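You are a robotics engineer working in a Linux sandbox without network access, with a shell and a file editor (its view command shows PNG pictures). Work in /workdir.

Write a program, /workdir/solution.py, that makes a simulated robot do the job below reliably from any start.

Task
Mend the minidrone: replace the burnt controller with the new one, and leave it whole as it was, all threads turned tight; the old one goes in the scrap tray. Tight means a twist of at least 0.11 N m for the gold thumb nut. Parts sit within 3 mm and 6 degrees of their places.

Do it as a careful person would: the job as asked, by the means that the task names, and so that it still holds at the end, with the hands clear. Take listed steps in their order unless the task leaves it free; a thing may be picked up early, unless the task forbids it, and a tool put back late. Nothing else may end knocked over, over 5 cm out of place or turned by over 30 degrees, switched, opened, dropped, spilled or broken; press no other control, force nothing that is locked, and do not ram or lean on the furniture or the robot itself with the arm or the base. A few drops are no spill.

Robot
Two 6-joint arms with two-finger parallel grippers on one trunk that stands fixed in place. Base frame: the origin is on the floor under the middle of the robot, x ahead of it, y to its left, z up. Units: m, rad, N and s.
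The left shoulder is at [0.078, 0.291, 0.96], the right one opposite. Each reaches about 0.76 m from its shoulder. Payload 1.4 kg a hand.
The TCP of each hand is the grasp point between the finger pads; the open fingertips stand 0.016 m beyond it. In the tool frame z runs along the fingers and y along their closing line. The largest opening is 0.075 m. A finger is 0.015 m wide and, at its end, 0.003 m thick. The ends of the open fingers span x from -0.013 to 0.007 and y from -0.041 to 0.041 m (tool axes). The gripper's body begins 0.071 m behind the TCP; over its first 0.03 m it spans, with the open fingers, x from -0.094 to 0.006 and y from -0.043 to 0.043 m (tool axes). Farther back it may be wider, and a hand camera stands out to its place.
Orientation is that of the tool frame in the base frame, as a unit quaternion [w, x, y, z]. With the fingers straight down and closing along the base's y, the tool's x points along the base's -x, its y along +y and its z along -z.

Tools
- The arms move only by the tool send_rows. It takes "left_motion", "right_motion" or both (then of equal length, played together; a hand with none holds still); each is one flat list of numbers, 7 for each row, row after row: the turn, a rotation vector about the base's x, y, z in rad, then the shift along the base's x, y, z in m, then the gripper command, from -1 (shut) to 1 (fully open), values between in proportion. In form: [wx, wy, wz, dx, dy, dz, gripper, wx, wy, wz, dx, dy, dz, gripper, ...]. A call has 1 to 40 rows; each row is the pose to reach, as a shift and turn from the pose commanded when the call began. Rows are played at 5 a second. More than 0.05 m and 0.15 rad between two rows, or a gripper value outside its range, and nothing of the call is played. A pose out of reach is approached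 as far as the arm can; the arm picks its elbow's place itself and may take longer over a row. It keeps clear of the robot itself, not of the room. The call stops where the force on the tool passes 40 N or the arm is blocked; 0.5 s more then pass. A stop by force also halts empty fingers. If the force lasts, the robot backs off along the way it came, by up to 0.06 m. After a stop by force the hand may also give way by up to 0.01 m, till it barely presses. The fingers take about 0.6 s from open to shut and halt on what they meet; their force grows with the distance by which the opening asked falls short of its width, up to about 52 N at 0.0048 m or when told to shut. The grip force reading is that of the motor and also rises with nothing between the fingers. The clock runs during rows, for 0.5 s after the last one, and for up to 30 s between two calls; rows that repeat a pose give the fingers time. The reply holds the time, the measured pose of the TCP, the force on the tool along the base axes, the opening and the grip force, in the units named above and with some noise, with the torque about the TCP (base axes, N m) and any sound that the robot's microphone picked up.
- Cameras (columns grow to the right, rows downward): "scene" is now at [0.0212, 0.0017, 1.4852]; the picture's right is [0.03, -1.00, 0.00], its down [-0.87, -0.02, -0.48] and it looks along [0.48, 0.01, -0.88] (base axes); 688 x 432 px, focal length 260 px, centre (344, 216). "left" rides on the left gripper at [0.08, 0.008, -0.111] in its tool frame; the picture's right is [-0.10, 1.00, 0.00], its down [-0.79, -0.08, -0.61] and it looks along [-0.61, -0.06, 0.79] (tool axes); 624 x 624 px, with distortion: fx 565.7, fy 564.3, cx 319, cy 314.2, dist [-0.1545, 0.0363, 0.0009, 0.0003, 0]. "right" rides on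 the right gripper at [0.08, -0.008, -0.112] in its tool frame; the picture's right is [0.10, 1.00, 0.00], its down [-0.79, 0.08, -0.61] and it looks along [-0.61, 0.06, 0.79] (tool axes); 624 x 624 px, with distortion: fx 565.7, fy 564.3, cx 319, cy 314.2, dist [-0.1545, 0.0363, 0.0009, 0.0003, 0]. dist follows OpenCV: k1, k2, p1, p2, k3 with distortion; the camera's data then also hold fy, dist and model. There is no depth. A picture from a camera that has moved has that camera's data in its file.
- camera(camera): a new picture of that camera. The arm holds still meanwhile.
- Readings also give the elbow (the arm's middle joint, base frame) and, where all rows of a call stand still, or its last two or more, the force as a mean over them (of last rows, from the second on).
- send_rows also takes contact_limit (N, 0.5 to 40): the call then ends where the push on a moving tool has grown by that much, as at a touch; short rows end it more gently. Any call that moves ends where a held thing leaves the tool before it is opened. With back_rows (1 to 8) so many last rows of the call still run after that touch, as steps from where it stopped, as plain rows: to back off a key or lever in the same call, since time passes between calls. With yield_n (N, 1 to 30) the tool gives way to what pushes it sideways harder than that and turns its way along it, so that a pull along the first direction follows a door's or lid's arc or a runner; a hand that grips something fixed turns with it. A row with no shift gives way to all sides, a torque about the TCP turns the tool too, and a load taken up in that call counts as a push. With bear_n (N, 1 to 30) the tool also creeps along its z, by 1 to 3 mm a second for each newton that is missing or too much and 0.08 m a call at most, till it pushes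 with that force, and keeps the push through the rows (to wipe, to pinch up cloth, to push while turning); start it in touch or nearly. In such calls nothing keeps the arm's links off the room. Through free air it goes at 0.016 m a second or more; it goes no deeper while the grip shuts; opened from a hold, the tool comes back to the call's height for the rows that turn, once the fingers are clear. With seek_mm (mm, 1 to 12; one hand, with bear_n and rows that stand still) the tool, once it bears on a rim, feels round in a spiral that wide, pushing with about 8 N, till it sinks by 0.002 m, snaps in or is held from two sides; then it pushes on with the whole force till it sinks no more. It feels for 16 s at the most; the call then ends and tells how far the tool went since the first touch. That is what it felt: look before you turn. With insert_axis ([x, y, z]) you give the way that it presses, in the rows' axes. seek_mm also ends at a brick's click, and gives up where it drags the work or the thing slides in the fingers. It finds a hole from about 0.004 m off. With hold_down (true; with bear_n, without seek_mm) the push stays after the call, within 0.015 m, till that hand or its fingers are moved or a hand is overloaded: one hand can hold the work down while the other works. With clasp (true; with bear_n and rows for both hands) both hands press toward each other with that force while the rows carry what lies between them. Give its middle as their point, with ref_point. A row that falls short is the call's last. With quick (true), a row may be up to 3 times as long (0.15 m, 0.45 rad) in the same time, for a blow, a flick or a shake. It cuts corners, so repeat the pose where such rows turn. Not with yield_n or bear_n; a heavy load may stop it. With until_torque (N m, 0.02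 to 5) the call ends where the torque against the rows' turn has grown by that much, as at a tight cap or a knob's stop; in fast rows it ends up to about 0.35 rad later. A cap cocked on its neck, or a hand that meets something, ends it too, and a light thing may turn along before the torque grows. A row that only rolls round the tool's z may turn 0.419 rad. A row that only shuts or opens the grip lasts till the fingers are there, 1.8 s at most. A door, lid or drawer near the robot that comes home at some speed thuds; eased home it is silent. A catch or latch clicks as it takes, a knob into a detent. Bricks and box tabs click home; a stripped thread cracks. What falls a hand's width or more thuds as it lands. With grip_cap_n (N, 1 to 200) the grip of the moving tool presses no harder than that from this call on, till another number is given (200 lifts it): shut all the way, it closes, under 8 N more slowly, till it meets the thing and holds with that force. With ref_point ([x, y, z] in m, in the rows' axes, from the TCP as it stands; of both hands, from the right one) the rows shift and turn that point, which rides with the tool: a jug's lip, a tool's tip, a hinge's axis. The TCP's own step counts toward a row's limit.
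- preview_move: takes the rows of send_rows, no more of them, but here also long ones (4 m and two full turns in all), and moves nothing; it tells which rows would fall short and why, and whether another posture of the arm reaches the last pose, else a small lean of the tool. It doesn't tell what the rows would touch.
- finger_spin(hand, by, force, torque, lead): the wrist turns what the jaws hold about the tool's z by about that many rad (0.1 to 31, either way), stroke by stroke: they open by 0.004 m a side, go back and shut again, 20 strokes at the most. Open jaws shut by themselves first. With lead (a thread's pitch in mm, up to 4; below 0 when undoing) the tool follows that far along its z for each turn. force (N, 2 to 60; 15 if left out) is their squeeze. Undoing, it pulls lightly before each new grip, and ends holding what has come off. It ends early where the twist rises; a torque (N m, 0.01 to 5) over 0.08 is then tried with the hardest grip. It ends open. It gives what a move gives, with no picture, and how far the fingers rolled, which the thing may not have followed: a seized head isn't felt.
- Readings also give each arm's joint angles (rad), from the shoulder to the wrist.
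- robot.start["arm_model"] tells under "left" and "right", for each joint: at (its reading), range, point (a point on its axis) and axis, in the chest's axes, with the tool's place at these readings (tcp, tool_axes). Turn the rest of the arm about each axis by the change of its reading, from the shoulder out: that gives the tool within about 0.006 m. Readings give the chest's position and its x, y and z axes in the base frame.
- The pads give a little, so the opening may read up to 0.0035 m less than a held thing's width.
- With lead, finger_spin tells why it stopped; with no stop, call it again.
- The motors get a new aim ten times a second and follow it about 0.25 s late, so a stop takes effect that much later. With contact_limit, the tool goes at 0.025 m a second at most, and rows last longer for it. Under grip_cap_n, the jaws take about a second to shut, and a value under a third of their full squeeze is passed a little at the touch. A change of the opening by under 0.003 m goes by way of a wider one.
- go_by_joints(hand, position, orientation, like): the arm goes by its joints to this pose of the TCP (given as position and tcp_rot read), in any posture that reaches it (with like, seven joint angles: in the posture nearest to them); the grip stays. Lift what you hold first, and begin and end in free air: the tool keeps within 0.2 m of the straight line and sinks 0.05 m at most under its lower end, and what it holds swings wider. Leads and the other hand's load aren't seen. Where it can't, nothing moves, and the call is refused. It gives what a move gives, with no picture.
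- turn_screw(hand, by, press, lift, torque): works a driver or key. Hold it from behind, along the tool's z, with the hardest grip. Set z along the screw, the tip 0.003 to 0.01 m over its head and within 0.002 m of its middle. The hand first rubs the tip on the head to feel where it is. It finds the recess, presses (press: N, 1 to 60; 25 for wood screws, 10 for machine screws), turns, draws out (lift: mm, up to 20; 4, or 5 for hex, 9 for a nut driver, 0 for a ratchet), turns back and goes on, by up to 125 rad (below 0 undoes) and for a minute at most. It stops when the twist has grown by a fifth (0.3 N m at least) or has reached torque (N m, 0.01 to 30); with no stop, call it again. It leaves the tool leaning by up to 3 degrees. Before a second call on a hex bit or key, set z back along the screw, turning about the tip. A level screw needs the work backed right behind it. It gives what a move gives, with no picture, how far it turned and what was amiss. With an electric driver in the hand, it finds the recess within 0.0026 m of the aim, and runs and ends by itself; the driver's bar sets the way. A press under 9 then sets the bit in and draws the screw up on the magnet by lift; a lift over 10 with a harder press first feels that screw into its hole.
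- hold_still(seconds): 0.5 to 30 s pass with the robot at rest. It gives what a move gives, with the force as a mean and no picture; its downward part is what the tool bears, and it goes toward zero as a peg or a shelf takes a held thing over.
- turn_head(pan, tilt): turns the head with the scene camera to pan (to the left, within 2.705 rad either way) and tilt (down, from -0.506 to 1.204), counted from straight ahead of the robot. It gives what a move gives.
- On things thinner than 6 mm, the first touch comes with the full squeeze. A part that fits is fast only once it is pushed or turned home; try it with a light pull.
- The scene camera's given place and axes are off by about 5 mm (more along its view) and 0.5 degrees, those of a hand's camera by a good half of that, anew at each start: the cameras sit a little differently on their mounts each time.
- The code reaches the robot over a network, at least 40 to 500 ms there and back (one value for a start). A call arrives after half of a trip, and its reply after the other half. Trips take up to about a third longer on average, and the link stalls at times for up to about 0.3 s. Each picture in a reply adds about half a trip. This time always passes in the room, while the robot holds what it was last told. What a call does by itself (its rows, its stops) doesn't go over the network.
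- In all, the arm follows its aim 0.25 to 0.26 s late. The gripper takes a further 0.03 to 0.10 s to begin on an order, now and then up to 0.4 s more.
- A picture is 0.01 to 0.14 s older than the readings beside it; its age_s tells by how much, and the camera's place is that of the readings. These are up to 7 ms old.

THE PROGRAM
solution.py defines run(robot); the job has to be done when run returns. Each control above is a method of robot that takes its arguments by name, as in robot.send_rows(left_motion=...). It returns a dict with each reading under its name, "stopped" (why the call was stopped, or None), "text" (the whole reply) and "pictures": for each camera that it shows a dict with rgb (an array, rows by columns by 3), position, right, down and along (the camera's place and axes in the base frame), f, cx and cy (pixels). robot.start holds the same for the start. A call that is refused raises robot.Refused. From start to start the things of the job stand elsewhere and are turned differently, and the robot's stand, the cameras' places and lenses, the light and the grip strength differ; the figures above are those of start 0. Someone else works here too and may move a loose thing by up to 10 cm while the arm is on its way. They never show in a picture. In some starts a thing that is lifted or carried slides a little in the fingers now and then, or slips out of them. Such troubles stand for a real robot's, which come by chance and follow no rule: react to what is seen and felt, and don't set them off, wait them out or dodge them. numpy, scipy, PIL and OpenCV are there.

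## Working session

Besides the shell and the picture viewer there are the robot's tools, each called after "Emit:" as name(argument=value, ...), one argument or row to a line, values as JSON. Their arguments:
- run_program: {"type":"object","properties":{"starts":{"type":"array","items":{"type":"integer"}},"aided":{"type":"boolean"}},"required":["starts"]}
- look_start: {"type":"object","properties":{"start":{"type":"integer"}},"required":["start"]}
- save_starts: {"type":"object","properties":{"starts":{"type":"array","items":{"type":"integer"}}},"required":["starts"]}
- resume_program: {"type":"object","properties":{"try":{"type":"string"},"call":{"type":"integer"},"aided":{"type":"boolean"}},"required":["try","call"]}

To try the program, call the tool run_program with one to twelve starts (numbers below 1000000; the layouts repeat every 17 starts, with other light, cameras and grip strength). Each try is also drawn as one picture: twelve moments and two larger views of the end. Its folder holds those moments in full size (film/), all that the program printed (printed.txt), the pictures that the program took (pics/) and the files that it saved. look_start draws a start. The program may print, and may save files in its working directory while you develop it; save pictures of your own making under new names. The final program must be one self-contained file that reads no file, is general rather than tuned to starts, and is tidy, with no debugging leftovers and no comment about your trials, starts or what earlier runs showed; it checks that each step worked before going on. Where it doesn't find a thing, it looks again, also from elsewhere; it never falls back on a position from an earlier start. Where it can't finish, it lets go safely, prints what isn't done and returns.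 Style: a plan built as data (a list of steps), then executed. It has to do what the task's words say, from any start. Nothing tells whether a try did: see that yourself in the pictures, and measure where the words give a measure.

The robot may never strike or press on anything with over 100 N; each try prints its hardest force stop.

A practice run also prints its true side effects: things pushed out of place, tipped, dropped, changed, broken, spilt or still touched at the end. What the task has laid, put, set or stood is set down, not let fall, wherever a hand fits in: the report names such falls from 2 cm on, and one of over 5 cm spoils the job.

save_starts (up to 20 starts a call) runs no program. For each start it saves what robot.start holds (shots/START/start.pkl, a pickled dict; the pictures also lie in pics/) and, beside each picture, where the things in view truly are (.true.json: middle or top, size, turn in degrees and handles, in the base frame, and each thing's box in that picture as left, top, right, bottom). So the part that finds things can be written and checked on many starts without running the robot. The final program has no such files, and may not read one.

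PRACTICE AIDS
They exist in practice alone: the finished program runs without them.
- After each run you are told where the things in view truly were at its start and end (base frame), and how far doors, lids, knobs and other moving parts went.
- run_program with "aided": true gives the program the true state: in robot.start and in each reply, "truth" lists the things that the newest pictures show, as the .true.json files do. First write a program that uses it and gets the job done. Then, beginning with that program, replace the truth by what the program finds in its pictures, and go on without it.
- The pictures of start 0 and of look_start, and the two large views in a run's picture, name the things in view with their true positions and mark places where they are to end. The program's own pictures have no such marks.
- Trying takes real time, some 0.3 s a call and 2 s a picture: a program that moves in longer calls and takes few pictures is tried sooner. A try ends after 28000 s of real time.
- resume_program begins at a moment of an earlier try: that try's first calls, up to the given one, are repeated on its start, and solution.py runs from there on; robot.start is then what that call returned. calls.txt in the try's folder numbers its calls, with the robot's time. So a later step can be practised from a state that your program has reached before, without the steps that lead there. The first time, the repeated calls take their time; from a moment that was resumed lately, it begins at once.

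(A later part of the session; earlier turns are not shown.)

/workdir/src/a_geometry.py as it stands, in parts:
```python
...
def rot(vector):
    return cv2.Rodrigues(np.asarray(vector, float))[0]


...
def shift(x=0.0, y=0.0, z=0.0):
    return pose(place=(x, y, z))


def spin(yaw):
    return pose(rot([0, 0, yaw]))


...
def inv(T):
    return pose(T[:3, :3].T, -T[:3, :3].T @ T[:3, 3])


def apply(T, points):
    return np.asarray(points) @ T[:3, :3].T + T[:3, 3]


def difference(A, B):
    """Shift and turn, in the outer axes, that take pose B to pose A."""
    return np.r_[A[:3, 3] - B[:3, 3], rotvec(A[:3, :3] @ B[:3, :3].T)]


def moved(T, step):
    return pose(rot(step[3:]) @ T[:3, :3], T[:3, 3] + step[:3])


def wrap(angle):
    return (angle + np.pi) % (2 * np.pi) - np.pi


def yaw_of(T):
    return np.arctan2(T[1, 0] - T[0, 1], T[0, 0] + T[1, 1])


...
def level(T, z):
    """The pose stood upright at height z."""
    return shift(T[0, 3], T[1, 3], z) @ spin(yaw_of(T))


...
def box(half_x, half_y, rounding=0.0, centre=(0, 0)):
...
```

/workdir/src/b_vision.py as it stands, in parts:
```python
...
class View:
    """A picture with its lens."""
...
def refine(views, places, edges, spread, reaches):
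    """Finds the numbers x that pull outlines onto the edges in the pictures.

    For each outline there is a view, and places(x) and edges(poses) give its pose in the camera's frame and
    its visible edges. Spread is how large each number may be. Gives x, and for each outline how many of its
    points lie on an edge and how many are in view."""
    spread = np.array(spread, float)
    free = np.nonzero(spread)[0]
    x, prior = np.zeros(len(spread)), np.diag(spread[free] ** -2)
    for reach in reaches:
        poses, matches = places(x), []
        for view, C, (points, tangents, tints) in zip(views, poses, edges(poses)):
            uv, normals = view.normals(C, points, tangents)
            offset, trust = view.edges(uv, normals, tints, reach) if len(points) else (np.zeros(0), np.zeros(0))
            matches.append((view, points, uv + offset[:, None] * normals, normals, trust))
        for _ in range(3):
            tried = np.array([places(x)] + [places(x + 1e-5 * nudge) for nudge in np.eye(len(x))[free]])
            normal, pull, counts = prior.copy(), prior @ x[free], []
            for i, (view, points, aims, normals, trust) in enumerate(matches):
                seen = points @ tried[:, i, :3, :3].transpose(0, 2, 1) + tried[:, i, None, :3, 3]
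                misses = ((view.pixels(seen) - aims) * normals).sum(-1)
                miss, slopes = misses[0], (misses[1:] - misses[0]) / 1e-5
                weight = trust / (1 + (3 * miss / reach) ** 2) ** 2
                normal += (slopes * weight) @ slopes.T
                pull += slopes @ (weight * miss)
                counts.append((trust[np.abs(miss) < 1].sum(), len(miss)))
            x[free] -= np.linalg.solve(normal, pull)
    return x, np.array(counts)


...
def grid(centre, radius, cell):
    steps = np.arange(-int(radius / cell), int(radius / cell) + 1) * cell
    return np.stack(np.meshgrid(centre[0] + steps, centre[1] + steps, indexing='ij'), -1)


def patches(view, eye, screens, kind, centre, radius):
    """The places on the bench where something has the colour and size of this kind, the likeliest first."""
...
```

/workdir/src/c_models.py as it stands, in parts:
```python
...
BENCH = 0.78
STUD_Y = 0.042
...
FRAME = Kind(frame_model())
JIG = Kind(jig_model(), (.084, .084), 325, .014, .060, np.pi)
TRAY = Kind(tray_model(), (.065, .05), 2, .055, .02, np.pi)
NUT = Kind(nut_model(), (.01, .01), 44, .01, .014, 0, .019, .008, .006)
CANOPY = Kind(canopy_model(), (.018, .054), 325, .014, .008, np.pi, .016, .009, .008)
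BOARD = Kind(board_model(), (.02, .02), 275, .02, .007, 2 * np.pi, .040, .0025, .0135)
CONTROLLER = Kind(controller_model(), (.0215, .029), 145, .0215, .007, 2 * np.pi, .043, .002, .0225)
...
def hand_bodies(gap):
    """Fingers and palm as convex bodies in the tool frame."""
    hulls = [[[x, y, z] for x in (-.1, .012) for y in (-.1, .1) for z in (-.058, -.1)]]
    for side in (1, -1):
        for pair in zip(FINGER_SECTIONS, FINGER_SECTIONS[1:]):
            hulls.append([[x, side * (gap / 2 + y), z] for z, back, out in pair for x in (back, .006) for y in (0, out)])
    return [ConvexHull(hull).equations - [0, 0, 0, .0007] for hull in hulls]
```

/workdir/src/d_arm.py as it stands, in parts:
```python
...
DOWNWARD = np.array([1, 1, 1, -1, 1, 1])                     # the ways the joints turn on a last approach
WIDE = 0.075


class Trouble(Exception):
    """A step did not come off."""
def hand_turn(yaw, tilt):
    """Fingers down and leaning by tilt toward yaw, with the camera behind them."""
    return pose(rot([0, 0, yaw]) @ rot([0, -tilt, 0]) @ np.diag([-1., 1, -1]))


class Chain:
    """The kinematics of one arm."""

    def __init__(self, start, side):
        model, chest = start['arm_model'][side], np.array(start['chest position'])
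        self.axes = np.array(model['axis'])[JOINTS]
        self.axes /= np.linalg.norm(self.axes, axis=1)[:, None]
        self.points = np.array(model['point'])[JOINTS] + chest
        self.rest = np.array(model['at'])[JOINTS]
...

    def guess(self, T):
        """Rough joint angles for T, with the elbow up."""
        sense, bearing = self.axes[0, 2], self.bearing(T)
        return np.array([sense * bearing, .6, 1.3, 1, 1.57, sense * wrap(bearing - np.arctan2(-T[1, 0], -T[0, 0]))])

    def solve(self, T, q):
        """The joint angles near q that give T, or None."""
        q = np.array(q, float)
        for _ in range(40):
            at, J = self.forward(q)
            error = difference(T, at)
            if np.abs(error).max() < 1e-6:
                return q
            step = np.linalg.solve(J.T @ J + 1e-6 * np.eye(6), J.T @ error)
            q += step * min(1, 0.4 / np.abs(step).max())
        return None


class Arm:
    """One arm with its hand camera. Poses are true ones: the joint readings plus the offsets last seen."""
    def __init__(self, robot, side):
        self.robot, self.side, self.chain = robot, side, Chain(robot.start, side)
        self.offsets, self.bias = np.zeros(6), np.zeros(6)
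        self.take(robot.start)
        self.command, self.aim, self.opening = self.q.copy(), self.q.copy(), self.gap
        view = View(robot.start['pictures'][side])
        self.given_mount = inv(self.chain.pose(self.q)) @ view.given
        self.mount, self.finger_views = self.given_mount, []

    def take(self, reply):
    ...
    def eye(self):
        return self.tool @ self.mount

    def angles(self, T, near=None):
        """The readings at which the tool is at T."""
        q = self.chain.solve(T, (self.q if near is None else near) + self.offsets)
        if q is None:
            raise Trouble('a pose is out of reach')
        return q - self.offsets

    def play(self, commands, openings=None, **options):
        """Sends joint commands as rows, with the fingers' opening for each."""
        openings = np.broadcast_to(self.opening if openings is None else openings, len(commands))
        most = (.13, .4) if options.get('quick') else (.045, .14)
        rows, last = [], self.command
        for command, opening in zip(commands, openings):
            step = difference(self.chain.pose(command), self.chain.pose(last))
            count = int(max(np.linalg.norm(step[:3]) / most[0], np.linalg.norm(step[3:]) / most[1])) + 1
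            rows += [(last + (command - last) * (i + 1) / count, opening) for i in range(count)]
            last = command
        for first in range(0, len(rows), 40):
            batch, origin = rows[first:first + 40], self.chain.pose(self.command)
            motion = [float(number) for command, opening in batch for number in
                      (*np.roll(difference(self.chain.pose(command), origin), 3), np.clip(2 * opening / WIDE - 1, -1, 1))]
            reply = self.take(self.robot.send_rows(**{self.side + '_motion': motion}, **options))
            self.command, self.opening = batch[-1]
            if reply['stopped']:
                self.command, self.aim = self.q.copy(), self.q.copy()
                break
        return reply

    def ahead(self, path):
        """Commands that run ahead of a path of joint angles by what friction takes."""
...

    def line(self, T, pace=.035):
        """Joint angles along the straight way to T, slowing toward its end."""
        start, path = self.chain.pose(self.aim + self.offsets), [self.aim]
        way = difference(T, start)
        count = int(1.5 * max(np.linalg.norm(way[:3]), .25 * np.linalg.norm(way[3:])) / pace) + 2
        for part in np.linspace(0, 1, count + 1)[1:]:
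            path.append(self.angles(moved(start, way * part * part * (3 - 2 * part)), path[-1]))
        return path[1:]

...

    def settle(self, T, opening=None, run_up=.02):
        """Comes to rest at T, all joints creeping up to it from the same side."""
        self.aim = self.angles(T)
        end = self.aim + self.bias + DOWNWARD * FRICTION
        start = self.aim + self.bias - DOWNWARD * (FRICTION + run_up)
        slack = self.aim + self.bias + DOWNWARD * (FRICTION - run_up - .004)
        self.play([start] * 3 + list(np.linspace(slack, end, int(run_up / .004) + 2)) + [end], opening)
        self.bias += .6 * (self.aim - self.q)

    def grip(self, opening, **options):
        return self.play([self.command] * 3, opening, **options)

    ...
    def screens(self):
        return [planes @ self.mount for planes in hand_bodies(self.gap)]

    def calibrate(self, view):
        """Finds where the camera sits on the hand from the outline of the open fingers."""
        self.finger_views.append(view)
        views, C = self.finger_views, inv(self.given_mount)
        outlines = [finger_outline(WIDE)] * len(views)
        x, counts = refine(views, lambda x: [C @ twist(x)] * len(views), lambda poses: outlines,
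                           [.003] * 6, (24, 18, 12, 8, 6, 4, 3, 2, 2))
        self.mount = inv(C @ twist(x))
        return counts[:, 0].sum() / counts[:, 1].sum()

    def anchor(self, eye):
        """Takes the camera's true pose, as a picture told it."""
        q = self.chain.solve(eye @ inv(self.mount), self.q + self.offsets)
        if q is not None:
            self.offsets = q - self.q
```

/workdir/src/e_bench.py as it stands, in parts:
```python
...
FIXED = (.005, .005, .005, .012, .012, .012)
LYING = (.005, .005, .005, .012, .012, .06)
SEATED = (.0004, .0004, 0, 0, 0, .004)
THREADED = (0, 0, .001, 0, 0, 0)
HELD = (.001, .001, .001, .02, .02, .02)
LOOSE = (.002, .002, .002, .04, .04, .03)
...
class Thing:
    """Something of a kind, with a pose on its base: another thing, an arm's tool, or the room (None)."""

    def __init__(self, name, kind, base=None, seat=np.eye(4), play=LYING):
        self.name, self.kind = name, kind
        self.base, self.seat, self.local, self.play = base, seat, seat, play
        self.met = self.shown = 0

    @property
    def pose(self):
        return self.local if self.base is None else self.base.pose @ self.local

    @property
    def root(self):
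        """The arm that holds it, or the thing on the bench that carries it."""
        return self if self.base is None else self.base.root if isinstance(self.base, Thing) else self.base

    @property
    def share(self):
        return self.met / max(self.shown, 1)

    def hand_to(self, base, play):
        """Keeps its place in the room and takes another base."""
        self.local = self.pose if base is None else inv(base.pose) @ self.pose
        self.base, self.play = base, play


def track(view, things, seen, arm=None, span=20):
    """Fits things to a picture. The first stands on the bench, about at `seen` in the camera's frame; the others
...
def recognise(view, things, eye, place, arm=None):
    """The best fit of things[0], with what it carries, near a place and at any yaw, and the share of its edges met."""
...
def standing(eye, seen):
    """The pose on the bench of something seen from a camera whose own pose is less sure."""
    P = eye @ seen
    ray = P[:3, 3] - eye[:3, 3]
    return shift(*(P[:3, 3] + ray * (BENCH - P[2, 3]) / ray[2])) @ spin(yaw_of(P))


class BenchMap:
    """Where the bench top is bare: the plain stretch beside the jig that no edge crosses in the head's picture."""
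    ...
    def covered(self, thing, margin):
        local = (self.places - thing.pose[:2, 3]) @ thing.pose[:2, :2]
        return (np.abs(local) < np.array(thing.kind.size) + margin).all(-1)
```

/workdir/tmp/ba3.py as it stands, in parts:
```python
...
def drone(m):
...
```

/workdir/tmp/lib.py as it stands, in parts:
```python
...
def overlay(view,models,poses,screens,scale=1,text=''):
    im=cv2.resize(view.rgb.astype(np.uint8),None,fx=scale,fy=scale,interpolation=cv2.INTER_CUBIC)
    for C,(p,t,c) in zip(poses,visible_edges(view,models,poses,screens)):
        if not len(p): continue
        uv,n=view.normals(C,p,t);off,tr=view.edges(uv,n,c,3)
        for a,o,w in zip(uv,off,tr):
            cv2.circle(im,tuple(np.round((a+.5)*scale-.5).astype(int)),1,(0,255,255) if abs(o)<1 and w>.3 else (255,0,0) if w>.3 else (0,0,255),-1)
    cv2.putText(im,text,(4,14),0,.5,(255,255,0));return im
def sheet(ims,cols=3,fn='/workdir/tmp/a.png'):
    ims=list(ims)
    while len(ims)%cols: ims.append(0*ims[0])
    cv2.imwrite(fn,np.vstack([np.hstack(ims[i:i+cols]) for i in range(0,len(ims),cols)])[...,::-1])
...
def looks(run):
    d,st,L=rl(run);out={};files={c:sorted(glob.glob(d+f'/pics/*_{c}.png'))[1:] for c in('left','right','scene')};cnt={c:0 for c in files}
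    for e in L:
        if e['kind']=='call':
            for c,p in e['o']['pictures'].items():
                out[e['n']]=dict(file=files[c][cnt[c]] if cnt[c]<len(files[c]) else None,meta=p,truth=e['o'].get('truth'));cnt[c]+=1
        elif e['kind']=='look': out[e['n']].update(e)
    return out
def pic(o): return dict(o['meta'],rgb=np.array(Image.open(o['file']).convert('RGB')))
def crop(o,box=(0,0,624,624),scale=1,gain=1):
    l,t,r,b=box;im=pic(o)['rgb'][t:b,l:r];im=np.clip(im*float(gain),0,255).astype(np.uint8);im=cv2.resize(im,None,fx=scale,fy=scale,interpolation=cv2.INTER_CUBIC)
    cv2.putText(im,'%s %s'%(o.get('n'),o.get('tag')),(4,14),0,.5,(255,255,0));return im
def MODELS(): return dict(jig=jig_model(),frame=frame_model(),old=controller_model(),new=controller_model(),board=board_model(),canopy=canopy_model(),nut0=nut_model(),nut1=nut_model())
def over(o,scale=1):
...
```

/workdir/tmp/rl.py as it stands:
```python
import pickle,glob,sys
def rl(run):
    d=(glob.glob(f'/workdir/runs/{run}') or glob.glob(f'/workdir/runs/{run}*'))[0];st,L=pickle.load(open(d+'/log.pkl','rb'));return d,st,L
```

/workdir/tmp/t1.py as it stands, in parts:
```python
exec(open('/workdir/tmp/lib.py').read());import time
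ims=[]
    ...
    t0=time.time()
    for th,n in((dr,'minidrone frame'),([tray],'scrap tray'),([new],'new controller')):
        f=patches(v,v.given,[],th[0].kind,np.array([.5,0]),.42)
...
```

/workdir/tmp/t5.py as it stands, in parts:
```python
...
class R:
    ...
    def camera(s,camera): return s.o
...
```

View /workdir/tmp/a.png

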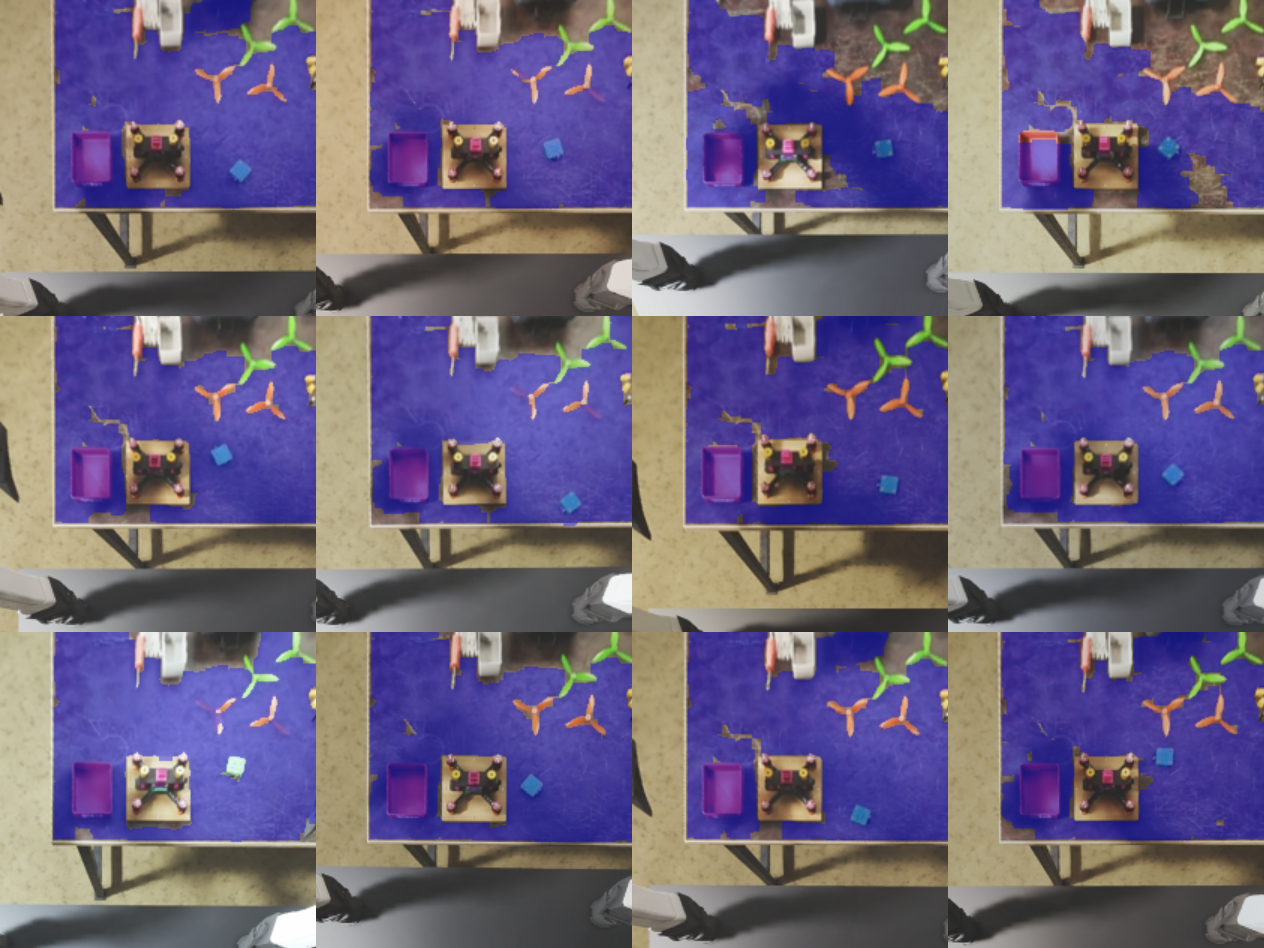

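```bash
cd /workdir; python3 - <<'E'
s=open('src/d_arm.py').read()
s=s.replace('''WIDE = 0.075
''','''WIDE = 0.075
TRAVEL = BENCH + .125                                        # at this height the hand clears the drone
NEAREST = 0.26                                               # nearer than this the hand meets the robot's stand
''')
s=s.replace('''class Chain:''','''def heading_of(T):
    return np.arctan2(-T[1, 0], -T[0, 0])


def up(T, height):
    return shift(z=height) @ T


def raised(T):
    return up(T, max(0, TRAVEL - T[2, 3]))


class Chain:''')
s=s.replace('''    def guess(self, T):
        """Rough joint angles for T, with the elbow up."""
        sense, bearing = self.axes[0, 2], self.bearing(T)
        return np.array([sense * bearing, .6, 1.3, 1, 1.57, sense * wrap(bearing - np.arctan2(-T[1, 0], -T[0, 0]))])
''','''    def roll(self, T):
        """How far the hand is turned from the way the arm points."""
        return wrap(heading_of(T) - self.bearing(T))

    def guess(self, T):
        """Rough joint angles for T, with the elbow up."""
        sense = self.axes[0, 2]
        return np.array([sense * self.bearing(T), .6, 1.3, 1, 1.57, -sense * self.roll(T)])
''')
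s=s.replace("for _ in range(40):\n            at, J","for _ in range(20):\n            at, J")
s=s.replace('''        self.mount, self.finger_views = self.given_mount, []
''','''        self.mount, self.finger_views, self.anchors = self.given_mount, [], []
        self.home = shift(.28, np.sign(self.chain.points[0, 1]) * .4, .98) @ hand_turn(0, 0)
''')
s=s.replace('''    @property
    def tool(self):''','''    @property
    def pose(self):''').replace("return self.tool @ self.mount","return self.pose @ self.mount")
a=s.index("    def angles(self");b=s.index("    def play(")
s=s[:a]+'''    def room(self, q):
        """How far these readings are from the joints' limits."""
        return np.minimum(q - self.chain.range[:, 0], self.chain.range[:, 1] - q).min()

    def reaches(self, T):
        """Whether the arm works well at T: clear of its stand and its limits, and not stretched out."""
        if T[0, 3] < NEAREST or abs(self.chain.roll(T)) > 2.1:
            return False
        q = self.chain.solve(T, self.chain.guess(T))
        return q is not None and q[2] > .55 and self.room(q - self.offsets) > (.09 if self.anchors else .18)

    def angles(self, T, near):
        """The readings at which the tool is at T."""
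        q = self.chain.solve(T, near + self.offsets)
        if q is None or self.room(q - self.offsets) < .02:
            raise Trouble('a pose is out of reach')
        return q - self.offsets

'''+s[b:]
s=s.replace('''                self.command, self.aim = self.q.copy(), self.q.copy()
                break
''','''                self.command, self.aim = self.q.copy(), self.q.copy()
                if 'until_torque' not in options:
                    raise Trouble('the arm stopped: %s' % reply['stopped'])
                break
''')
a=s.index("    def line(self");b=s.index("    def settle(")
s=s[:a]+'''    def line(self, T, pace, start=None):
        """Joint angles along the straight way to T, slowing toward its end. What is level in the hand stays so."""
        path, chain = [self.aim if start is None else start], self.chain
        here = chain.pose(path[0] + self.offsets)
        turn = chain.bearing(T) + chain.roll(T) - chain.bearing(here) - chain.roll(here)
        way = difference(pose(rot([0, 0, -turn]) @ T[:3, :3], T[:3, 3]), here)
        length = max(np.linalg.norm(way[:3]), .2 * np.hypot(turn, np.linalg.norm(way[3:])))
        for part in np.linspace(0, 1, int(1.5 * length / pace) + 3)[1:] if length > 1e-4 else []:
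            part = part * part * (3 - 2 * part)
            path.append(self.angles(moved(moved(here, way * part), np.eye(6)[5] * turn * part), path[-1]))
        return path[1:] or path

    def move(self, T, pace=.004, **options):
        return self.play(self.ahead(self.line(T, pace)), **options)

    def travel(self, T, opening=None):
        """Goes to T over the top of things, taking the offsets seen nearest to there."""
        if self.anchors:
            self.offsets = min(self.anchors[::-1], key=lambda anchor: np.linalg.norm(
                difference(anchor[0], T) * np.repeat([1, .05], 3)))[1]
        path = self.line(raised(self.chain.pose(self.aim + self.offsets)), .03)
        rising = len(path)
        for goal, pace in ((raised(T), .04), (T, .025)):
            path += self.line(goal, pace, path[-1])
        opening = self.opening if opening is None else opening
        self.play(self.ahead(path), [self.opening] * rising + [opening] * (len(path) - rising), quick=True)

    def rest(self):
        if np.abs(difference(self.pose, self.home)[:3]).max() > .04:
            self.travel(self.home)

'''+s[b:]
s=s.replace("self.aim = self.angles(T)\n","self.aim = self.angles(T, self.aim)\n")
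s=s.replace('''        self.finger_views.append(view)
        views, C''','''        self.finger_views.append(view)
        views, C''')
s=s.replace('''            self.offsets = q - self.q''','''            self.offsets = q - self.q
            self.anchors = [old for old in self.anchors if np.abs(difference(old[0], self.pose)).max() > .03]
            self.anchors.append((self.pose, self.offsets))''')
open('src/d_arm.py','w').write(s)
E
cat > src/f_job.py <<'E'


# ------------------------------------------------------------------- the job

TILTS = (.22, .32, .42)
GRIP_FORCE, NUT_FORCE = 25, 30
LOOSE_RISE = .0042                                           # from here on a nut may come off its stud
PULL = .008                                                  # aimed this much too high, the soft arm pulls lightly


def grasp(kind, yaw, tilt):
    """The tool's pose in a part's frame."""
    height = kind.low + .004 * np.cos(tilt) + .007 * np.sin(tilt)
    return shift(z=height) @ hand_turn(yaw, tilt) @ shift(.0015, 0, -.012)


def gape(kind):
    return kind.width + .015


def outline(thing_kind, G=None):
    """Points that a part covers on the bench, or that the open fingers cover in the grasp G."""
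    if G is None:
        return np.c_[box(*thing_kind.size), np.zeros(4)].tolist() + [[x, y, 0] for x, y in
                                                                     grid((0, 0), 1, .5).reshape(-1, 2) * thing_kind.size]
    return apply(G, [[x, side * (gape(thing_kind) / 2 + .003), .016] for x in (-.008, .006) for side in (-1, 1)])


class Job:
    def __init__(self, robot):
        self.robot = robot
        self.arms = [Arm(robot, side) for side in ('right', 'left')]
        self.jig = Thing('jig', JIG, play=FIXED)
        self.frame = Thing('frame', FRAME, self.jig, play=SEATED)
        self.tray = Thing('scrap tray', TRAY)
        self.things = [self.jig, self.frame, self.tray, Thing('new controller', CONTROLLER),
                       Thing('burnt controller', CONTROLLER, self.frame, shift(z=.0265), SEATED),
                       Thing('flight board', BOARD, self.frame, shift(z=.0355), SEATED),
                       Thing('canopy', CANOPY, self.frame, shift(z=.052), SEATED),
                       Thing('first nut', NUT, self.frame, shift(0, -STUD_Y, .054), THREADED),
                       Thing('second nut', NUT, self.frame, shift(0, STUD_Y, .054), THREADED)]
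        self.named = {thing.name: thing for thing in self.things}
        self.bench = None

    # ---- seeing

    def family(self, root, arm=None):
        """A thing on the bench with what it carries, and what the arm holds."""
        return [root] + [thing for thing in self.things if thing is not root and thing.root in (root, arm)]

    def accept(self, arm, things, fit):
        """Takes over what a fit tells about the things and about the arm."""
        for thing, local, count in zip(things, fit.locals, fit.counts):
            thing.met, thing.shown = count
            if thing.share > .2 and thing is not things[0]:
                thing.local = local
        if things[0] is not self.jig:
            things[0].local = level(arm.eye @ fit.seen, BENCH)
        trace_look(self, arm, things, fit)
        arm.anchor(things[0].pose @ inv(fit.seen))

    def picture(self, arm):
        view = arm.picture()
        if arm.gap > WIDE - .001 and len(arm.finger_views) < 3:
            arm.calibrate(view)
        return view

    def look(self, arm, root, span=20):
        """Measures where the hand is with respect to a thing on the bench."""
        view, things = self.picture(arm), self.family(root, arm)
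        for span in sorted({span, 90}):
            fit = track(view, things, inv(arm.eye) @ root.pose, arm, span)
            met, shown = fit.counts[[thing.root is root for thing in things]].sum(0)
            if met > max(.4 * shown, 15):
                return self.accept(arm, things, fit)
            trace('weak look', span, met, shown)
        raise Trouble('the %s is not where it was' % root.name)

    def places_like(self, thing, view, eye, screens, centre, radius):
        """Places in a picture that have the thing's colour and are not taken by its twin or by the drone."""
        taken = [(other.pose[:2, 3], other.kind.size[0] * 1.2) for other in self.things if other is not thing
                 and (other.kind is thing.kind or other is self.jig) and not isinstance(other.root, Arm)]
        return [place for place in patches(view, eye, screens, thing.kind, centre, radius)
                if all(np.abs(place[:2, 3] - middle).max() > half for middle, half in taken)]

    def glance(self, thing, view):
        """Sets the thing where the head's picture shows it, and tells whether it does so clearly."""
        guesses = []
        for place in self.places_like(thing, view, view.given, [], np.array([.5, 0]), .45):
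            fit, share = recognise(view, self.family(thing), view.given, place)
            guesses.append(place)
            if share > .5:
                thing.local = standing(view.given, fit.seen)
                return True
        thing.local = guesses[0] if guesses else thing.local
        return False

    def overview(self, pan=0., tilt=1.):
        for arm in self.arms:
            arm.rest()
        self.robot.turn_head(pan=pan, tilt=tilt)
        return View(self.robot.camera(camera='scene')['pictures']['scene'])

    def viewpoint(self, place, arms, heading=None):
        """An arm and a pose from which its camera looks at a place."""
        for tilt in (.2, .35, .5):
            for arm in arms:
                bearing = arm.chain.bearing(place)
                for yaw in [heading] * (heading is not None) + [bearing + turn for turn in (0, .8, -.8, 1.5, -1.5)]:
                    T = shift(*place[:2, 3], TRAVEL + .01) @ spin(yaw) @ shift(-.01 - .2 * tilt) @ hand_turn(0, tilt)
                    if arm.reaches(T):
                        return arm, T
        return None, None

    def find(self, thing, arms=None):
        """Finds a thing on the bench with a hand's camera: where it was last, then round about, then farther."""
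        def places():
            last = thing.pose
            yield last
            yield from (shift(.08 * np.cos(angle), .08 * np.sin(angle)) @ last for angle in np.arange(4) * np.pi / 2)
            view = self.overview()
            yield from self.places_like(thing, view, view.given, [], last[:2, 3], .4)

        for place in places():
            near = sorted(self.arms, key=lambda arm: np.linalg.norm(arm.pose[:2, 3] - place[:2, 3]))
            arm, T = self.viewpoint(place, arms or near, thing.heading)
            if arm is None:
                continue
            self.go(arm, T, None if self.held(arm) else WIDE)
            view, things = self.picture(arm), self.family(thing, arm)
            for spot in self.places_like(thing, view, arm.eye, arm.screens(), place[:2, 3], .15) + [place]:
                fit, share = recognise(view, things, arm.eye, spot @ spin(yaw_of(thing.pose)), arm)
                trace('find', thing.name, mm(spot[:2, 3] - place[:2, 3]), round(share, 2))
                if share > .45:
                    return self.accept(arm, things, fit)
        raise Trouble('the %s is not to be seen' % thing.name)

    # ---- choosing

    def held(self, arm):
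        return next((thing for thing in self.things if thing.base is arm), None)

    def clearance(self, part):
        """A function that gives how far points are from the bench's edge and from all things but the part."""
        free = self.bench.bare.copy()
        for thing in self.things:
            if thing.base is None and thing is not part:
                free &= ~self.bench.covered(thing, .012 if thing.kind.width else 0)
        distance = cv2.distanceTransform(np.pad(free, 1).astype(np.uint8), cv2.DIST_L2, 5) * self.bench.CELL

        def least(points):
            cells = np.round((np.array(points)[:, :2] - self.bench.places[0, 0]) / self.bench.CELL).astype(int) + 1
            return distance[tuple(np.clip(cells, 0, len(distance) - 1).T)].min()
        return least

    def bare_places(self, part):
        """Poses on the bench with room for the part and the fingers, the handiest first."""
        least, here, found = self.clearance(part), part.pose, []
        fingers = [outline(part.kind, grasp(part.kind, yaw, 0)) for yaw in self.yaws(part)]
        points = np.concatenate([outline(part.kind), *fingers])
        for place in grid(self.jig.pose[:2, 3], .3, .015).reshape(-1, 2):
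            if least([place]) > .03:
                for turn in np.arange(-3, 5) * np.pi / 4:
                    P = shift(*place, BENCH) @ spin(yaw_of(here) + turn)
                    room = least(apply(P, points))
                    if room > .012:
                        away = np.linalg.norm(place - (here[:2, 3] + self.jig.pose[:2, 3]) / 2)
                        found.append((away + .025 * abs(turn) - 2 * min(room, .022), P))
        return [P for _, P in sorted(found, key=lambda entry: entry[0])]

    def yaws(self, part):
        return np.arange(8) * np.pi / 4 if part.kind is NUT else (np.pi / 2, -np.pi / 2)

    def works(self, arm, T):
        return arm.reaches(T) and arm.reaches(raised(T))

    def grasps(self, part, P, arms=None, tilts=TILTS):
        """The arms and grasps that can take the part at P, the best first."""
        least, found = self.clearance(part), []
        for arm in arms or self.arms:
            for tilt in tilts:
                for yaw in self.yaws(part):
                    G = grasp(part.kind, yaw, tilt)
                    cramped = max(0, .01 - least(apply(P, outline(part.kind, G)))) if P[2, 3] < BENCH + .005 else 0
                    if self.works(arm, P @ G):
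                        away = np.linalg.norm(arm.chain.points[0, :2] - P[:2, 3])
                        found.append((tilt + 100 * cramped + .05 * abs(arm.chain.roll(P @ G)) + away, arm, G))
        return [entry[1:] for entry in sorted(found, key=lambda entry: entry[0])]

    def route(self, part, P, goals):
        """An arm, a grasp and a goal such that the part gets there from P in one go."""
        for arm, G in self.grasps(part, P):
            for goal in goals:
                if self.works(arm, goal @ G):
                    return arm, G, goal
        return None

    def stroke(self, nut):
        """The arm, its tilt, and the least and greatest yaw of the longest turn that it can give a nut on its stud."""
        P, best = level(self.frame.pose @ nut.seat, BENCH + nut.seat[2, 3]), (0,)
        for arm in self.arms:
            turns = arm.chain.bearing(P) - yaw_of(P) + np.arange(-18, 19) * .1
            for tilt in (.26, .34, .42, .5):
                good = turns[[self.works(arm, P @ grasp(NUT, yaw, tilt)) for yaw in turns]]
                for run in np.split(good, np.nonzero(np.diff(good) > .15)[0] + 1) if len(good) else []:
                    worth = np.ptp(run) - 2 * tilt - np.linalg.norm(arm.chain.points[0, :2] - P[:2, 3]) + 2
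                    best = max(best, (worth, arm, tilt, run[0], run[-1]), key=lambda entry: entry[0])
        if not best[0]:
            raise Trouble('no arm can turn the %s' % nut.name)
        trace('stroke', best[1].side, np.round(best[2:], 2))
        return best[1:]

    # ---- handling

    def go(self, arm, T, opening=None):
        for other in self.arms:
            if other is not arm:
                other.rest()
        arm.travel(T, opening)

    def servo(self, arm, root, goal, tolerance, opening=None, tries=5):
        """Comes to rest at goal(), which is measured anew with each look."""
        for _ in range(tries):
            arm.settle(goal(), opening)
            self.look(arm, root)
            miss = difference(arm.pose, goal())
            trace('servo', mm(miss))
            if np.linalg.norm(miss * [1, 1, .5, .02, .02, .03]) < tolerance:
                return

    def straddle(self, arm, part, G):
        """Brings the open fingers to both sides of a part, to the grasp G."""
        root, start = part.root, yaw_of(part.pose)

        def goal():
            P = part.pose
            return P @ spin(0 if part.kind.period else start - yaw_of(P)) @ G

        clear = max(piece.top for piece in part.kind.model) - part.kind.low + .003
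        self.go(arm, up(goal(), clear + .03), WIDE)
        self.look(arm, root, 60)
        self.servo(arm, root, lambda: up(goal(), clear), .0018, gape(part.kind))
        arm.move(goal())
        for _ in range(4):
            self.look(arm, root)
            miss = difference(arm.pose, goal())
            trace('straddle', mm(miss))
            if np.linalg.norm(miss[:2]) < .0025 and abs(miss[2]) < .0013:
                return
            arm.settle(goal(), run_up=.004)
        raise Trouble('the fingers do not get round the %s' % part.name)

    def close(self, arm, part):
        """Shuts the fingers on a part, which centres it between them."""
        local = inv(arm.pose) @ part.pose
        arm.grip(0., grip_cap_n=NUT_FORCE if part.kind is NUT else GRIP_FORCE)
        trace('gap', arm.gap)
        if not -.003 < arm.gap - part.kind.width < .0015:
            raise Trouble('the fingers have not got the %s' % part.name)
        local[1, 3] = 0
        part.base, part.local, part.play = arm, local, HELD

    def pick(self, arm, part, G):
        root = part.root
        self.straddle(arm, part, G)
        self.close(arm, part)
        arm.move(up(arm.pose, part.kind.rise + .008 if root is self.jig else .015))
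        if root is self.jig:
            self.look(arm, root)

    def fetch(self, part, goals):
        """Takes a part so that the hand can bring it to one of goals(), by way of the bench if need be."""
        for _ in range(4):
            if isinstance(part.base, Arm):
                for goal in goals():
                    if self.works(part.base, goal @ inv(part.local)):
                        return goal
                self.put_aside(part)
            if part.base is None:
                self.find(part)
            choices = goals()
            way = self.route(part, part.pose, choices)
            stopovers = iter([] if way else self.bare_places(part)[:600])
            while not way:
                stopover = next(stopovers, None)
                if stopover is None:
                    raise Trouble('no arm can move the %s' % part.name)
                way = self.route(part, part.pose, [stopover])
                way = way if way and self.route(part, stopover, choices) else None
            arm, G, goal = way
            trace('route', part.name, arm.side, mm((inv(self.jig.pose) @ goal)[:3, 3], 0), round(yaw_of(goal), 2), round(heading_of(part.pose @ G), 2))
            self.pick(arm, part, G)
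            if any(goal is choice for choice in choices):
                return goal
            self.set_down(part, goal)
        raise Trouble('the %s does not get into a hand' % part.name)

    def put_aside(self, part):
        arm = part.base
        for place in self.bare_places(part):
            if self.works(arm, place @ inv(part.local)):
                return self.set_down(part, place)
        raise Trouble('there is no room for the %s' % part.name)

    def press(self, arm, goal, depths):
        """Lowers the hand toward goal and beyond, until something bears it. Gives how far above goal that is."""
        trail = arm.pose[2, 3] - arm.chain.pose(arm.aim + arm.offsets)[2, 3]
        for depth in depths:
            arm.move(up(goal, -depth))
            height = arm.pose[2, 3] - goal[2, 3]
            trace('press', mm(depth), mm(height), mm(trail))
            if height + depth - trail > .003:
                arm.move(arm.pose)
                return height
        raise Trouble('nothing is felt under the hand')

    def let_go(self, part, base, play):
        arm = part.base
        arm.grip(gape(part.kind))
        part.heading = heading_of(arm.pose)
        part.hand_to(base, play)
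        arm.move(up(arm.pose, .03), .008)
        return arm

    def set_down(self, part, place):
        arm, goal = part.base, place @ inv(part.local)
        self.go(arm, up(goal, .02))
        self.press(arm, goal, (-.008, -.003, .002, .007, .012, .017))
        self.let_go(part, None, LYING)
        part.local = level(part.local, BENCH)
        self.look(arm, part, 60)

    def sweep(self, arm, P, start, end, tilt, step=.38):
        """Commands that turn the hand about a nut at P."""
        count = int(abs(end - start) / step) + 3
        speeds = np.minimum(1, .4 * np.minimum(np.arange(count) + 1, count - np.arange(count)))
        path = [arm.aim]
        for yaw in start + (end - start) * np.cumsum(speeds) / speeds.sum():
            path.append(arm.angles(P @ grasp(NUT, yaw, tilt), path[-1]))
        return arm.ahead(path[1:])

    def wind(self, arm, nut, start, end, tilt):
        """One stroke: shuts the fingers, turns, opens them and turns back."""
        P, here = level(nut.pose, nut.pose[2, 3]), arm.command
        arm.bias += .5 * (arm.aim - arm.q)
        there, back = self.sweep(arm, P, start, end, tilt), self.sweep(arm, P, end, start, tilt)
        arm.play([here] + there + [there[-1]] * 2 + back, [0.] * (len(there) + 2) + [gape(NUT)] * (len(back) + 1),
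                 quick=True, grip_cap_n=NUT_FORCE)
        self.look(arm, self.jig)
        trace('wind', mm(self.rise(nut), 2), mm(difference(arm.pose, nut.pose @ grasp(NUT, start, tilt))[:3]))

    def rise(self, part):
        return (inv(self.frame.pose @ part.seat) @ part.pose)[2, 3]

    def turn_back(self, arm, P, start, end, tilt):
        arm.play([arm.command] + self.sweep(arm, P, start, end, tilt), gape(NUT), quick=True)
        self.look(arm, self.jig)

    # ---- the steps of the plan

    def survey(self):
        for pan, tilt in ((0., 1.), (.4, .9), (-.4, .9)):
            view = self.overview(pan, tilt)
            if self.glance(self.jig, view):
                break
        else:
            raise Trouble('the drone is not to be seen')
        loose = [self.tray, self.named['new controller']]
        for thing in loose:
            thing.local = self.jig.pose
            self.glance(thing, view)
        self.bench = BenchMap(view, self.jig, loose)

    def meet(self, arm):
        """Lets an arm see the drone from above before it first goes near it."""
        if not arm.anchors:
            self.find(self.jig, [arm])

    def unscrew(self, nut):
        if nut.base is not self.frame:
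            return
        self.meet(self.stroke(nut)[0])
        arm, tilt, start, end = self.stroke(nut)
        self.meet(arm)
        self.straddle(arm, nut, grasp(NUT, start, tilt))
        for _ in range(int(60 / (end - start))):
            if self.rise(nut) < LOOSE_RISE:
                self.wind(arm, nut, start, end, tilt)
                continue
            P, threaded = level(nut.pose, nut.pose[2, 3]), nut.local
            self.close(arm, nut)
            try:
                lift = arm.ahead(arm.line(up(P @ grasp(NUT, start, tilt), PULL), .004))
                arm.play(lift + self.sweep(arm, up(P, PULL), start, end, tilt), quick=True)
                self.frame.play = LOOSE
                self.look(arm, self.jig)
            finally:
                self.frame.play = SEATED
                free = self.rise(nut) > NUT.rise + .0008
                trace('pulled', mm(self.rise(nut)), mm(self.frame.local[:3, 3]))
                if not free:
                    nut.base, nut.local, nut.play = self.frame, threaded, THREADED
            if free:
                return arm.move(up(arm.pose, .012))
            arm.move(P @ grasp(NUT, end, tilt))
            self.turn_back(arm, P, end, start, tilt)
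        raise Trouble('the %s does not come off' % nut.name)

    def set_aside(self, part):
        if part.base is not None:
            self.set_down(part, self.fetch(part, lambda: self.bare_places(part)))

    def read_arrow(self, board):
        """The flight board's arrow tells which way round the boards sit in the frame."""
        arm, T = self.viewpoint(board.pose, sorted(self.arms, key=lambda arm: -abs(arm.pose[1, 3] - arm.home[1, 3])), heading_of(self.busy().pose))
        self.go(arm, T, WIDE)
        self.look(arm, self.jig, 60)
        met, board.seat = board.met, board.seat @ spin(np.pi)
        self.look(arm, self.jig)
        trace('arrow', met, board.met)
        if board.met < met:
            board.seat = board.seat @ spin(np.pi)
        old = self.named['burnt controller']
        board.local = board.seat
        old.local = old.seat = self.named['new controller'].seat = level(board.seat, old.seat[2, 3])

    def busy(self):
        return max(self.arms, key=lambda arm: abs(arm.pose[1, 3] - arm.home[1, 3]))

    def scrap(self, part):
        if not isinstance(part.base, Arm):
            self.find(self.tray)
        goal = self.fetch(part, lambda: [self.tray.pose @ shift(z=.004) @ spin(turn * np.pi / 4) for turn in (2, 6, 0, 4, 1, 3, 5, 7)])
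        arm, inside = part.base, inv(self.tray.pose) @ goal
        self.go(arm, up(goal @ inv(part.local), .07))
        self.look(arm, self.tray, 90)
        goal = self.tray.pose @ inside @ inv(part.local)
        arm.move(up(goal, .015), .012)
        self.press(arm, goal, (-.003, .002, .007, .012))
        self.let_go(part, self.tray, LOOSE)
        self.look(arm, self.tray, 60)
        trace('in the tray', mm(part.local[:3, 3]), part.share)

    def offer(self, part):
        """Lowers a held part over its pins or studs. Gives how far above its seat it has come to rest."""
        arm = part.base

        def goal():
            return self.frame.pose @ part.seat @ inv(part.local)

        self.go(arm, up(goal(), part.kind.rise + .025))
        self.look(arm, self.jig, 60)
        self.servo(arm, self.jig, lambda: up(goal(), part.kind.rise + .003), .0007, tries=6)
        deepest = .0048 if part.kind is NUT else 0
        self.press(arm, up(goal(), deepest), [-height for height in np.arange(part.kind.rise - deepest - .005, -.012, -.005)])
        self.look(arm, self.jig)
        trace('offered', mm((inv(self.frame.pose @ part.seat) @ part.pose)[:3, 3]))
        return self.rise(part)

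    def fit(self, part):
        for arm in self.arms:
            self.meet(arm) if self.works(arm, self.frame.pose @ part.seat @ grasp(part.kind, np.pi / 2, .3)) and not self.held(arm) and False else None
        self.fetch(part, lambda: [self.frame.pose @ part.seat])
        for _ in range(4):
            if self.offer(part) < .0015:
                arm = self.let_go(part, self.frame, LOOSE)
                self.look(arm, self.jig)
                trace('seated', mm(difference(part.local, part.seat)))
                part.play = SEATED
                return
            part.base.move(up(part.base.pose, part.kind.rise + .008 - self.rise(part)))
        raise Trouble('the %s does not go home' % part.name)

    def screw_on(self, nut):
        arm, tilt, end, start = self.stroke(nut)
        if nut.base is None:
            self.find(nut)
            arm, G = self.grasps(nut, nut.pose, [arm], [tilt])[0]
            self.pick(arm, nut, G)
        nut.local = nut.local @ spin(heading_of(inv(nut.local)) - start)
        self.offer(nut)
        trace_stop(self)

    def withdraw(self):
        for arm in self.arms:
            arm.rest()


PLAN = [('survey',),
        ('unscrew', 'first nut'), ('set_aside', 'first nut'),
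        ('unscrew', 'second nut'), ('set_aside', 'second nut'),
        ('set_aside', 'canopy'),
        ('read_arrow', 'flight board'), ('set_aside', 'flight board'),
        ('scrap', 'burnt controller'),
        ('fit', 'new controller'), ('fit', 'flight board'), ('fit', 'canopy'),
        ('screw_on', 'first nut'), ('screw_on', 'second nut'),
        ('withdraw',)]
E
python3 - <<'E'
s=open('/workdir/src/e_bench.py').read()
s=s.replace("        self.met = self.shown = 0\n","        self.met = self.shown = 0\n        self.heading = None\n")
open('/workdir/src/e_bench.py','w').write(s)
s=open('/workdir/src/f_job.py').read()
a=s.index("        for arm in self.arms:\n            self.meet(arm) if");b=s.index("        self.fetch(part, lambda: [self.frame.pose @ part.seat])")
s=s[:a]+s[b:]
s=s.replace("""        if not arm.anchors:
            self.find(self.jig, [arm])""","""        if not arm.anchors:
            self.find(self.jig, [arm])""")
s=s.replace("""    def go(self, arm, T, opening=None):
""","""    def go(self, arm, T, opening=None):
""").replace("""        clear = max(piece.top""","""        self.meet(arm)
        clear = max(piece.top""").replace("""        self.meet(arm)
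        self.straddle(arm, nut,""","""        self.straddle(arm, nut,""")
s=s.replace("""            if arm is None:
                continue
""","""            if arm is None:
                continue
            if thing is not self.jig:
                self.meet(arm)
""")
open('/workdir/src/f_job.py','w').write(s)
E
cat > src/z_dev.py <<'E'


# ------------------------------------------------------------- dev harness
import pickle, traceback, time, base64, zlib
np.set_printoptions(precision=4, suppress=True, linewidth=200)
LOG = []; SPY = None; RESUME = None; TEXT = []
def note(kind, **kw):
    LOG.append(dict(kind=kind, **kw))
def mm(x, d=1): return np.round(np.asarray(x) * 1000, d)
def trace(*a):
    TEXT.append('%5.1f n=%d ' % (SPY.t, SPY.n) + ' '.join(str(round(float(x), 3)) if isinstance(x, (float, np.floating)) else str(x) for x in a))
class Stop(BaseException): pass
def trace_stop(job):
    note('step', n=SPY.n, state=snapshot(job)); raise Stop()
def trace_truth(job, *names):
    if SPY.truth: trace('   truth', [(t['name'][:6], mm(np.array(t['centre']) - SPY.origin, 0).tolist(), t['yaw'], t['tilt']) for t in SPY.truth if 'centre' in t and any(n in t['name'] for n in names)])
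def trace_look(job, arm, things, fit):
    eye = things[0].pose @ inv(fit.seen)
    trace('   look', things[0].name, ' '.join('%s:%d/%d' % (t.name[:3], t.met, t.shown) for t in things), 'jump', mm(difference(eye @ inv(arm.mount), arm.pose)[:3]))
    note('look', n=SPY.n, side=arm.side, eye=eye, mount=arm.mount, gap=arm.gap, tag=job.step, q=arm.q, offsets=arm.offsets, poses={t.name: t.pose for t in things}, counts={t.name: (t.met, t.shown) for t in things}, state=snapshot(job), seen=fit.seen)
class Spy:
    def __init__(s, robot):
        s.r = robot; s.start = robot.start; s.Refused = robot.Refused; s.n = 0; s.truth = robot.start.get('truth'); s.t = 0
    @property
    def origin(s):
        c = [t for t in s.start['truth'] if t['name'] == 'minidrone frame'] or [t for t in s.truth if t['name'] == 'minidrone frame']
        return np.r_[c[0]['centre'][:2], BENCH] if c else np.zeros(3)
    def __getattr__(s, name):
        f = getattr(s.r, name)
        def call(**kw):
            s.n += 1
            o = f(**kw)
            if o.get('truth'): s.truth = o['truth']
            s.t = o.get('time_s', s.t)
            small = {k: v for k, v in o.items() if k != 'pictures'}
            small['pictures'] = {c: {k: v for k, v in p.items() if k != 'rgb'} for c, p in (o.get('pictures') or {}).items()}
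            note('call', n=s.n, name=name, kw=kw, o=small)
            if o.get('stopped'): trace('STOPPED', o['stopped'])
            for line in o.get('text', '').split('\n'):
                if 'sound' in line or 'heard' in line: trace('SOUND', line)
            return o
        return call
PLAYS = 'FIXED SEATED THREADED LYING HELD LOOSE GRIPPED'.split()
def snapshot(job):
    nm = lambda b: None if b is None else b.side if isinstance(b, Arm) else b.name
    plain = lambda o, skip: {k: v for k, v in o.__dict__.items() if k not in skip}
    return pickle.loads(pickle.dumps(dict(index=job.index,
        arms={a.side: dict(plain(a, ('robot', 'chain', 'finger_views')), finger_views=[None] * len(a.finger_views)) for a in job.arms},
        things=[dict(plain(t, ('kind',)), base=nm(t.base), play=([p for p in PLAYS if globals().get(p) is t.play] or [t.play])[0]) for t in job.things])))
def restore(job, S, bench):
    by = dict(job.named); by.update({a.side: a for a in job.arms}); by[None] = None
    for h, d in S['arms'].items():
        by[h].__dict__.update(d); by[h].finger_views = [None] * 3 if d['finger_views'] else []
    for d in S['things']:
        t = by[d['name']]; t.__dict__.update(d); t.base = by[d['base']]; t.play = globals()[d['play']] if isinstance(d['play'], str) else d['play']
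    job.bench = BenchMap.__new__(BenchMap); job.bench.__dict__.update(bench)
def run(robot):
    global SPY
    SPY = spy = Spy(robot); job = None
    try:
        first = 0
        if RESUME:
            st, S, bench, spy.n = pickle.loads(zlib.decompress(base64.b64decode(RESUME)))
            for p in st['pictures'].values(): p['rgb'] = np.zeros((8, 8, 3))
            spy.start = st
        job = Job(spy)
        if RESUME:
            restore(job, S, bench); first = S['index']
        (globals().get('experiment') or dev_plan)(job, first)
    except Stop:
        pass
    except Exception:
        trace(traceback.format_exc()); print(traceback.format_exc()[-700:])
    finally:
        st = {k: v for k, v in spy.start.items() if k != 'pictures'}
        st['pictures'] = {c: {k: v for k, v in p.items() if k != 'rgb'} for c, p in (spy.start.get('pictures') or {}).items()}
        st['bench'] = job and job.bench and job.bench.__dict__
        pickle.dump((st, LOG), open('log.pkl', 'wb')); open('trace.txt', 'w').write('\n'.join(TEXT) + '\n')
def dev_plan(job, first):
    for job.index in range(first, len(PLAN)):
        action, *names = job.step = PLAN[job.index]
        trace('=====', *job.step); note('step', n=SPY.n, state=snapshot(job))
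        getattr(job, action)(*(job.named[name] for name in names))
E
cat > build.sh <<'E'
#!/bin/bash
cd /workdir; cat src/a_geometry.py src/b_vision.py src/c_models.py src/d_arm.py src/e_bench.py src/f_job.py src/z_dev.py ${1:+src/$1.py} > solution.py; python3 -m py_compile solution.py
E
cat > tmp/resume.py <<'E'
exec(open('/workdir/tmp/rl.py').read());import base64,zlib
d,st,L=rl(sys.argv[1]);n=int(sys.argv[2])
e=[e for e in L if e.get('n')==n and 'state' in e][-1];bench=st.pop('bench')
if e['kind']=='look':
    exec(open('/workdir/tmp/lib.py').read());a=e['state']['arms'][e['side']];a['offsets']=Chain(st,e['side']).solve(e['eye']@inv(e['mount']),a['q']+a['offsets'])-a['q']
open('/workdir/solution.py','a').write('\nRESUME = %r\n'%base64.b64encode(zlib.compress(pickle.dumps((st,e['state'],bench,n)))))
E
python3 - <<'E'
s=open('/workdir/tmp/lib.py').read()
a=s.index('def MODELS')
s=s[:a]+'''def MODELS(): return {'jig':JIG.model,'frame':FRAME.model,'scrap tray':TRAY.model,'new controller':CONTROLLER.model,'burnt controller':CONTROLLER.model,'flight board':BOARD.model,'canopy':CANOPY.model,'first nut':NUT.model,'second nut':NUT.model}
def over(o,scale=1):
    if 'poses' not in o: return crop(o)
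    M=MODELS();v=View(pic(o));C=inv(o['eye']);names=[n for n in o['poses'] if n in M]
    held={t['name']:t['local'] for t in o['state']['things'] if t['base']==o['side']}
    return overlay(v,[M[n] for n in names],[inv(o['mount'])@held[n] if n in held else C@o['poses'][n] for n in names],[p@o['mount'] for p in hand_bodies(o['gap'])],scale,'%s %s'%(o['n'],o['tag']))
'''
s=s.replace("out[e['n']]=dict(file=","out[e['n']]=dict(n=e['n'],file=")
s=s.replace("sorted(glob.glob(d+f'/pics/*_{c}.png'))[1:]","sorted(glob.glob(d+f'/pics/*_{c}.png'),key=lambda f:int(f.split('/')[-1].split('_')[0]))[1:]")
open('/workdir/tmp/lib.py','w').write(s)
E
cat > tmp/v1.py <<'E'
exec(open('/workdir/tmp/lib.py').read())
K=looks(sys.argv[1])
ns=[int(a) for a in sys.argv[2:]]
sheet([cv2.resize(over(K[n]) if n>0 else crop(K[-n]),(624,624)) for n in ns],min(len(ns),2) if len(ns)<5 else 3)
E
./build.sh; wc solution.py
```

```text
 1337  7672 63981 solution.py
```

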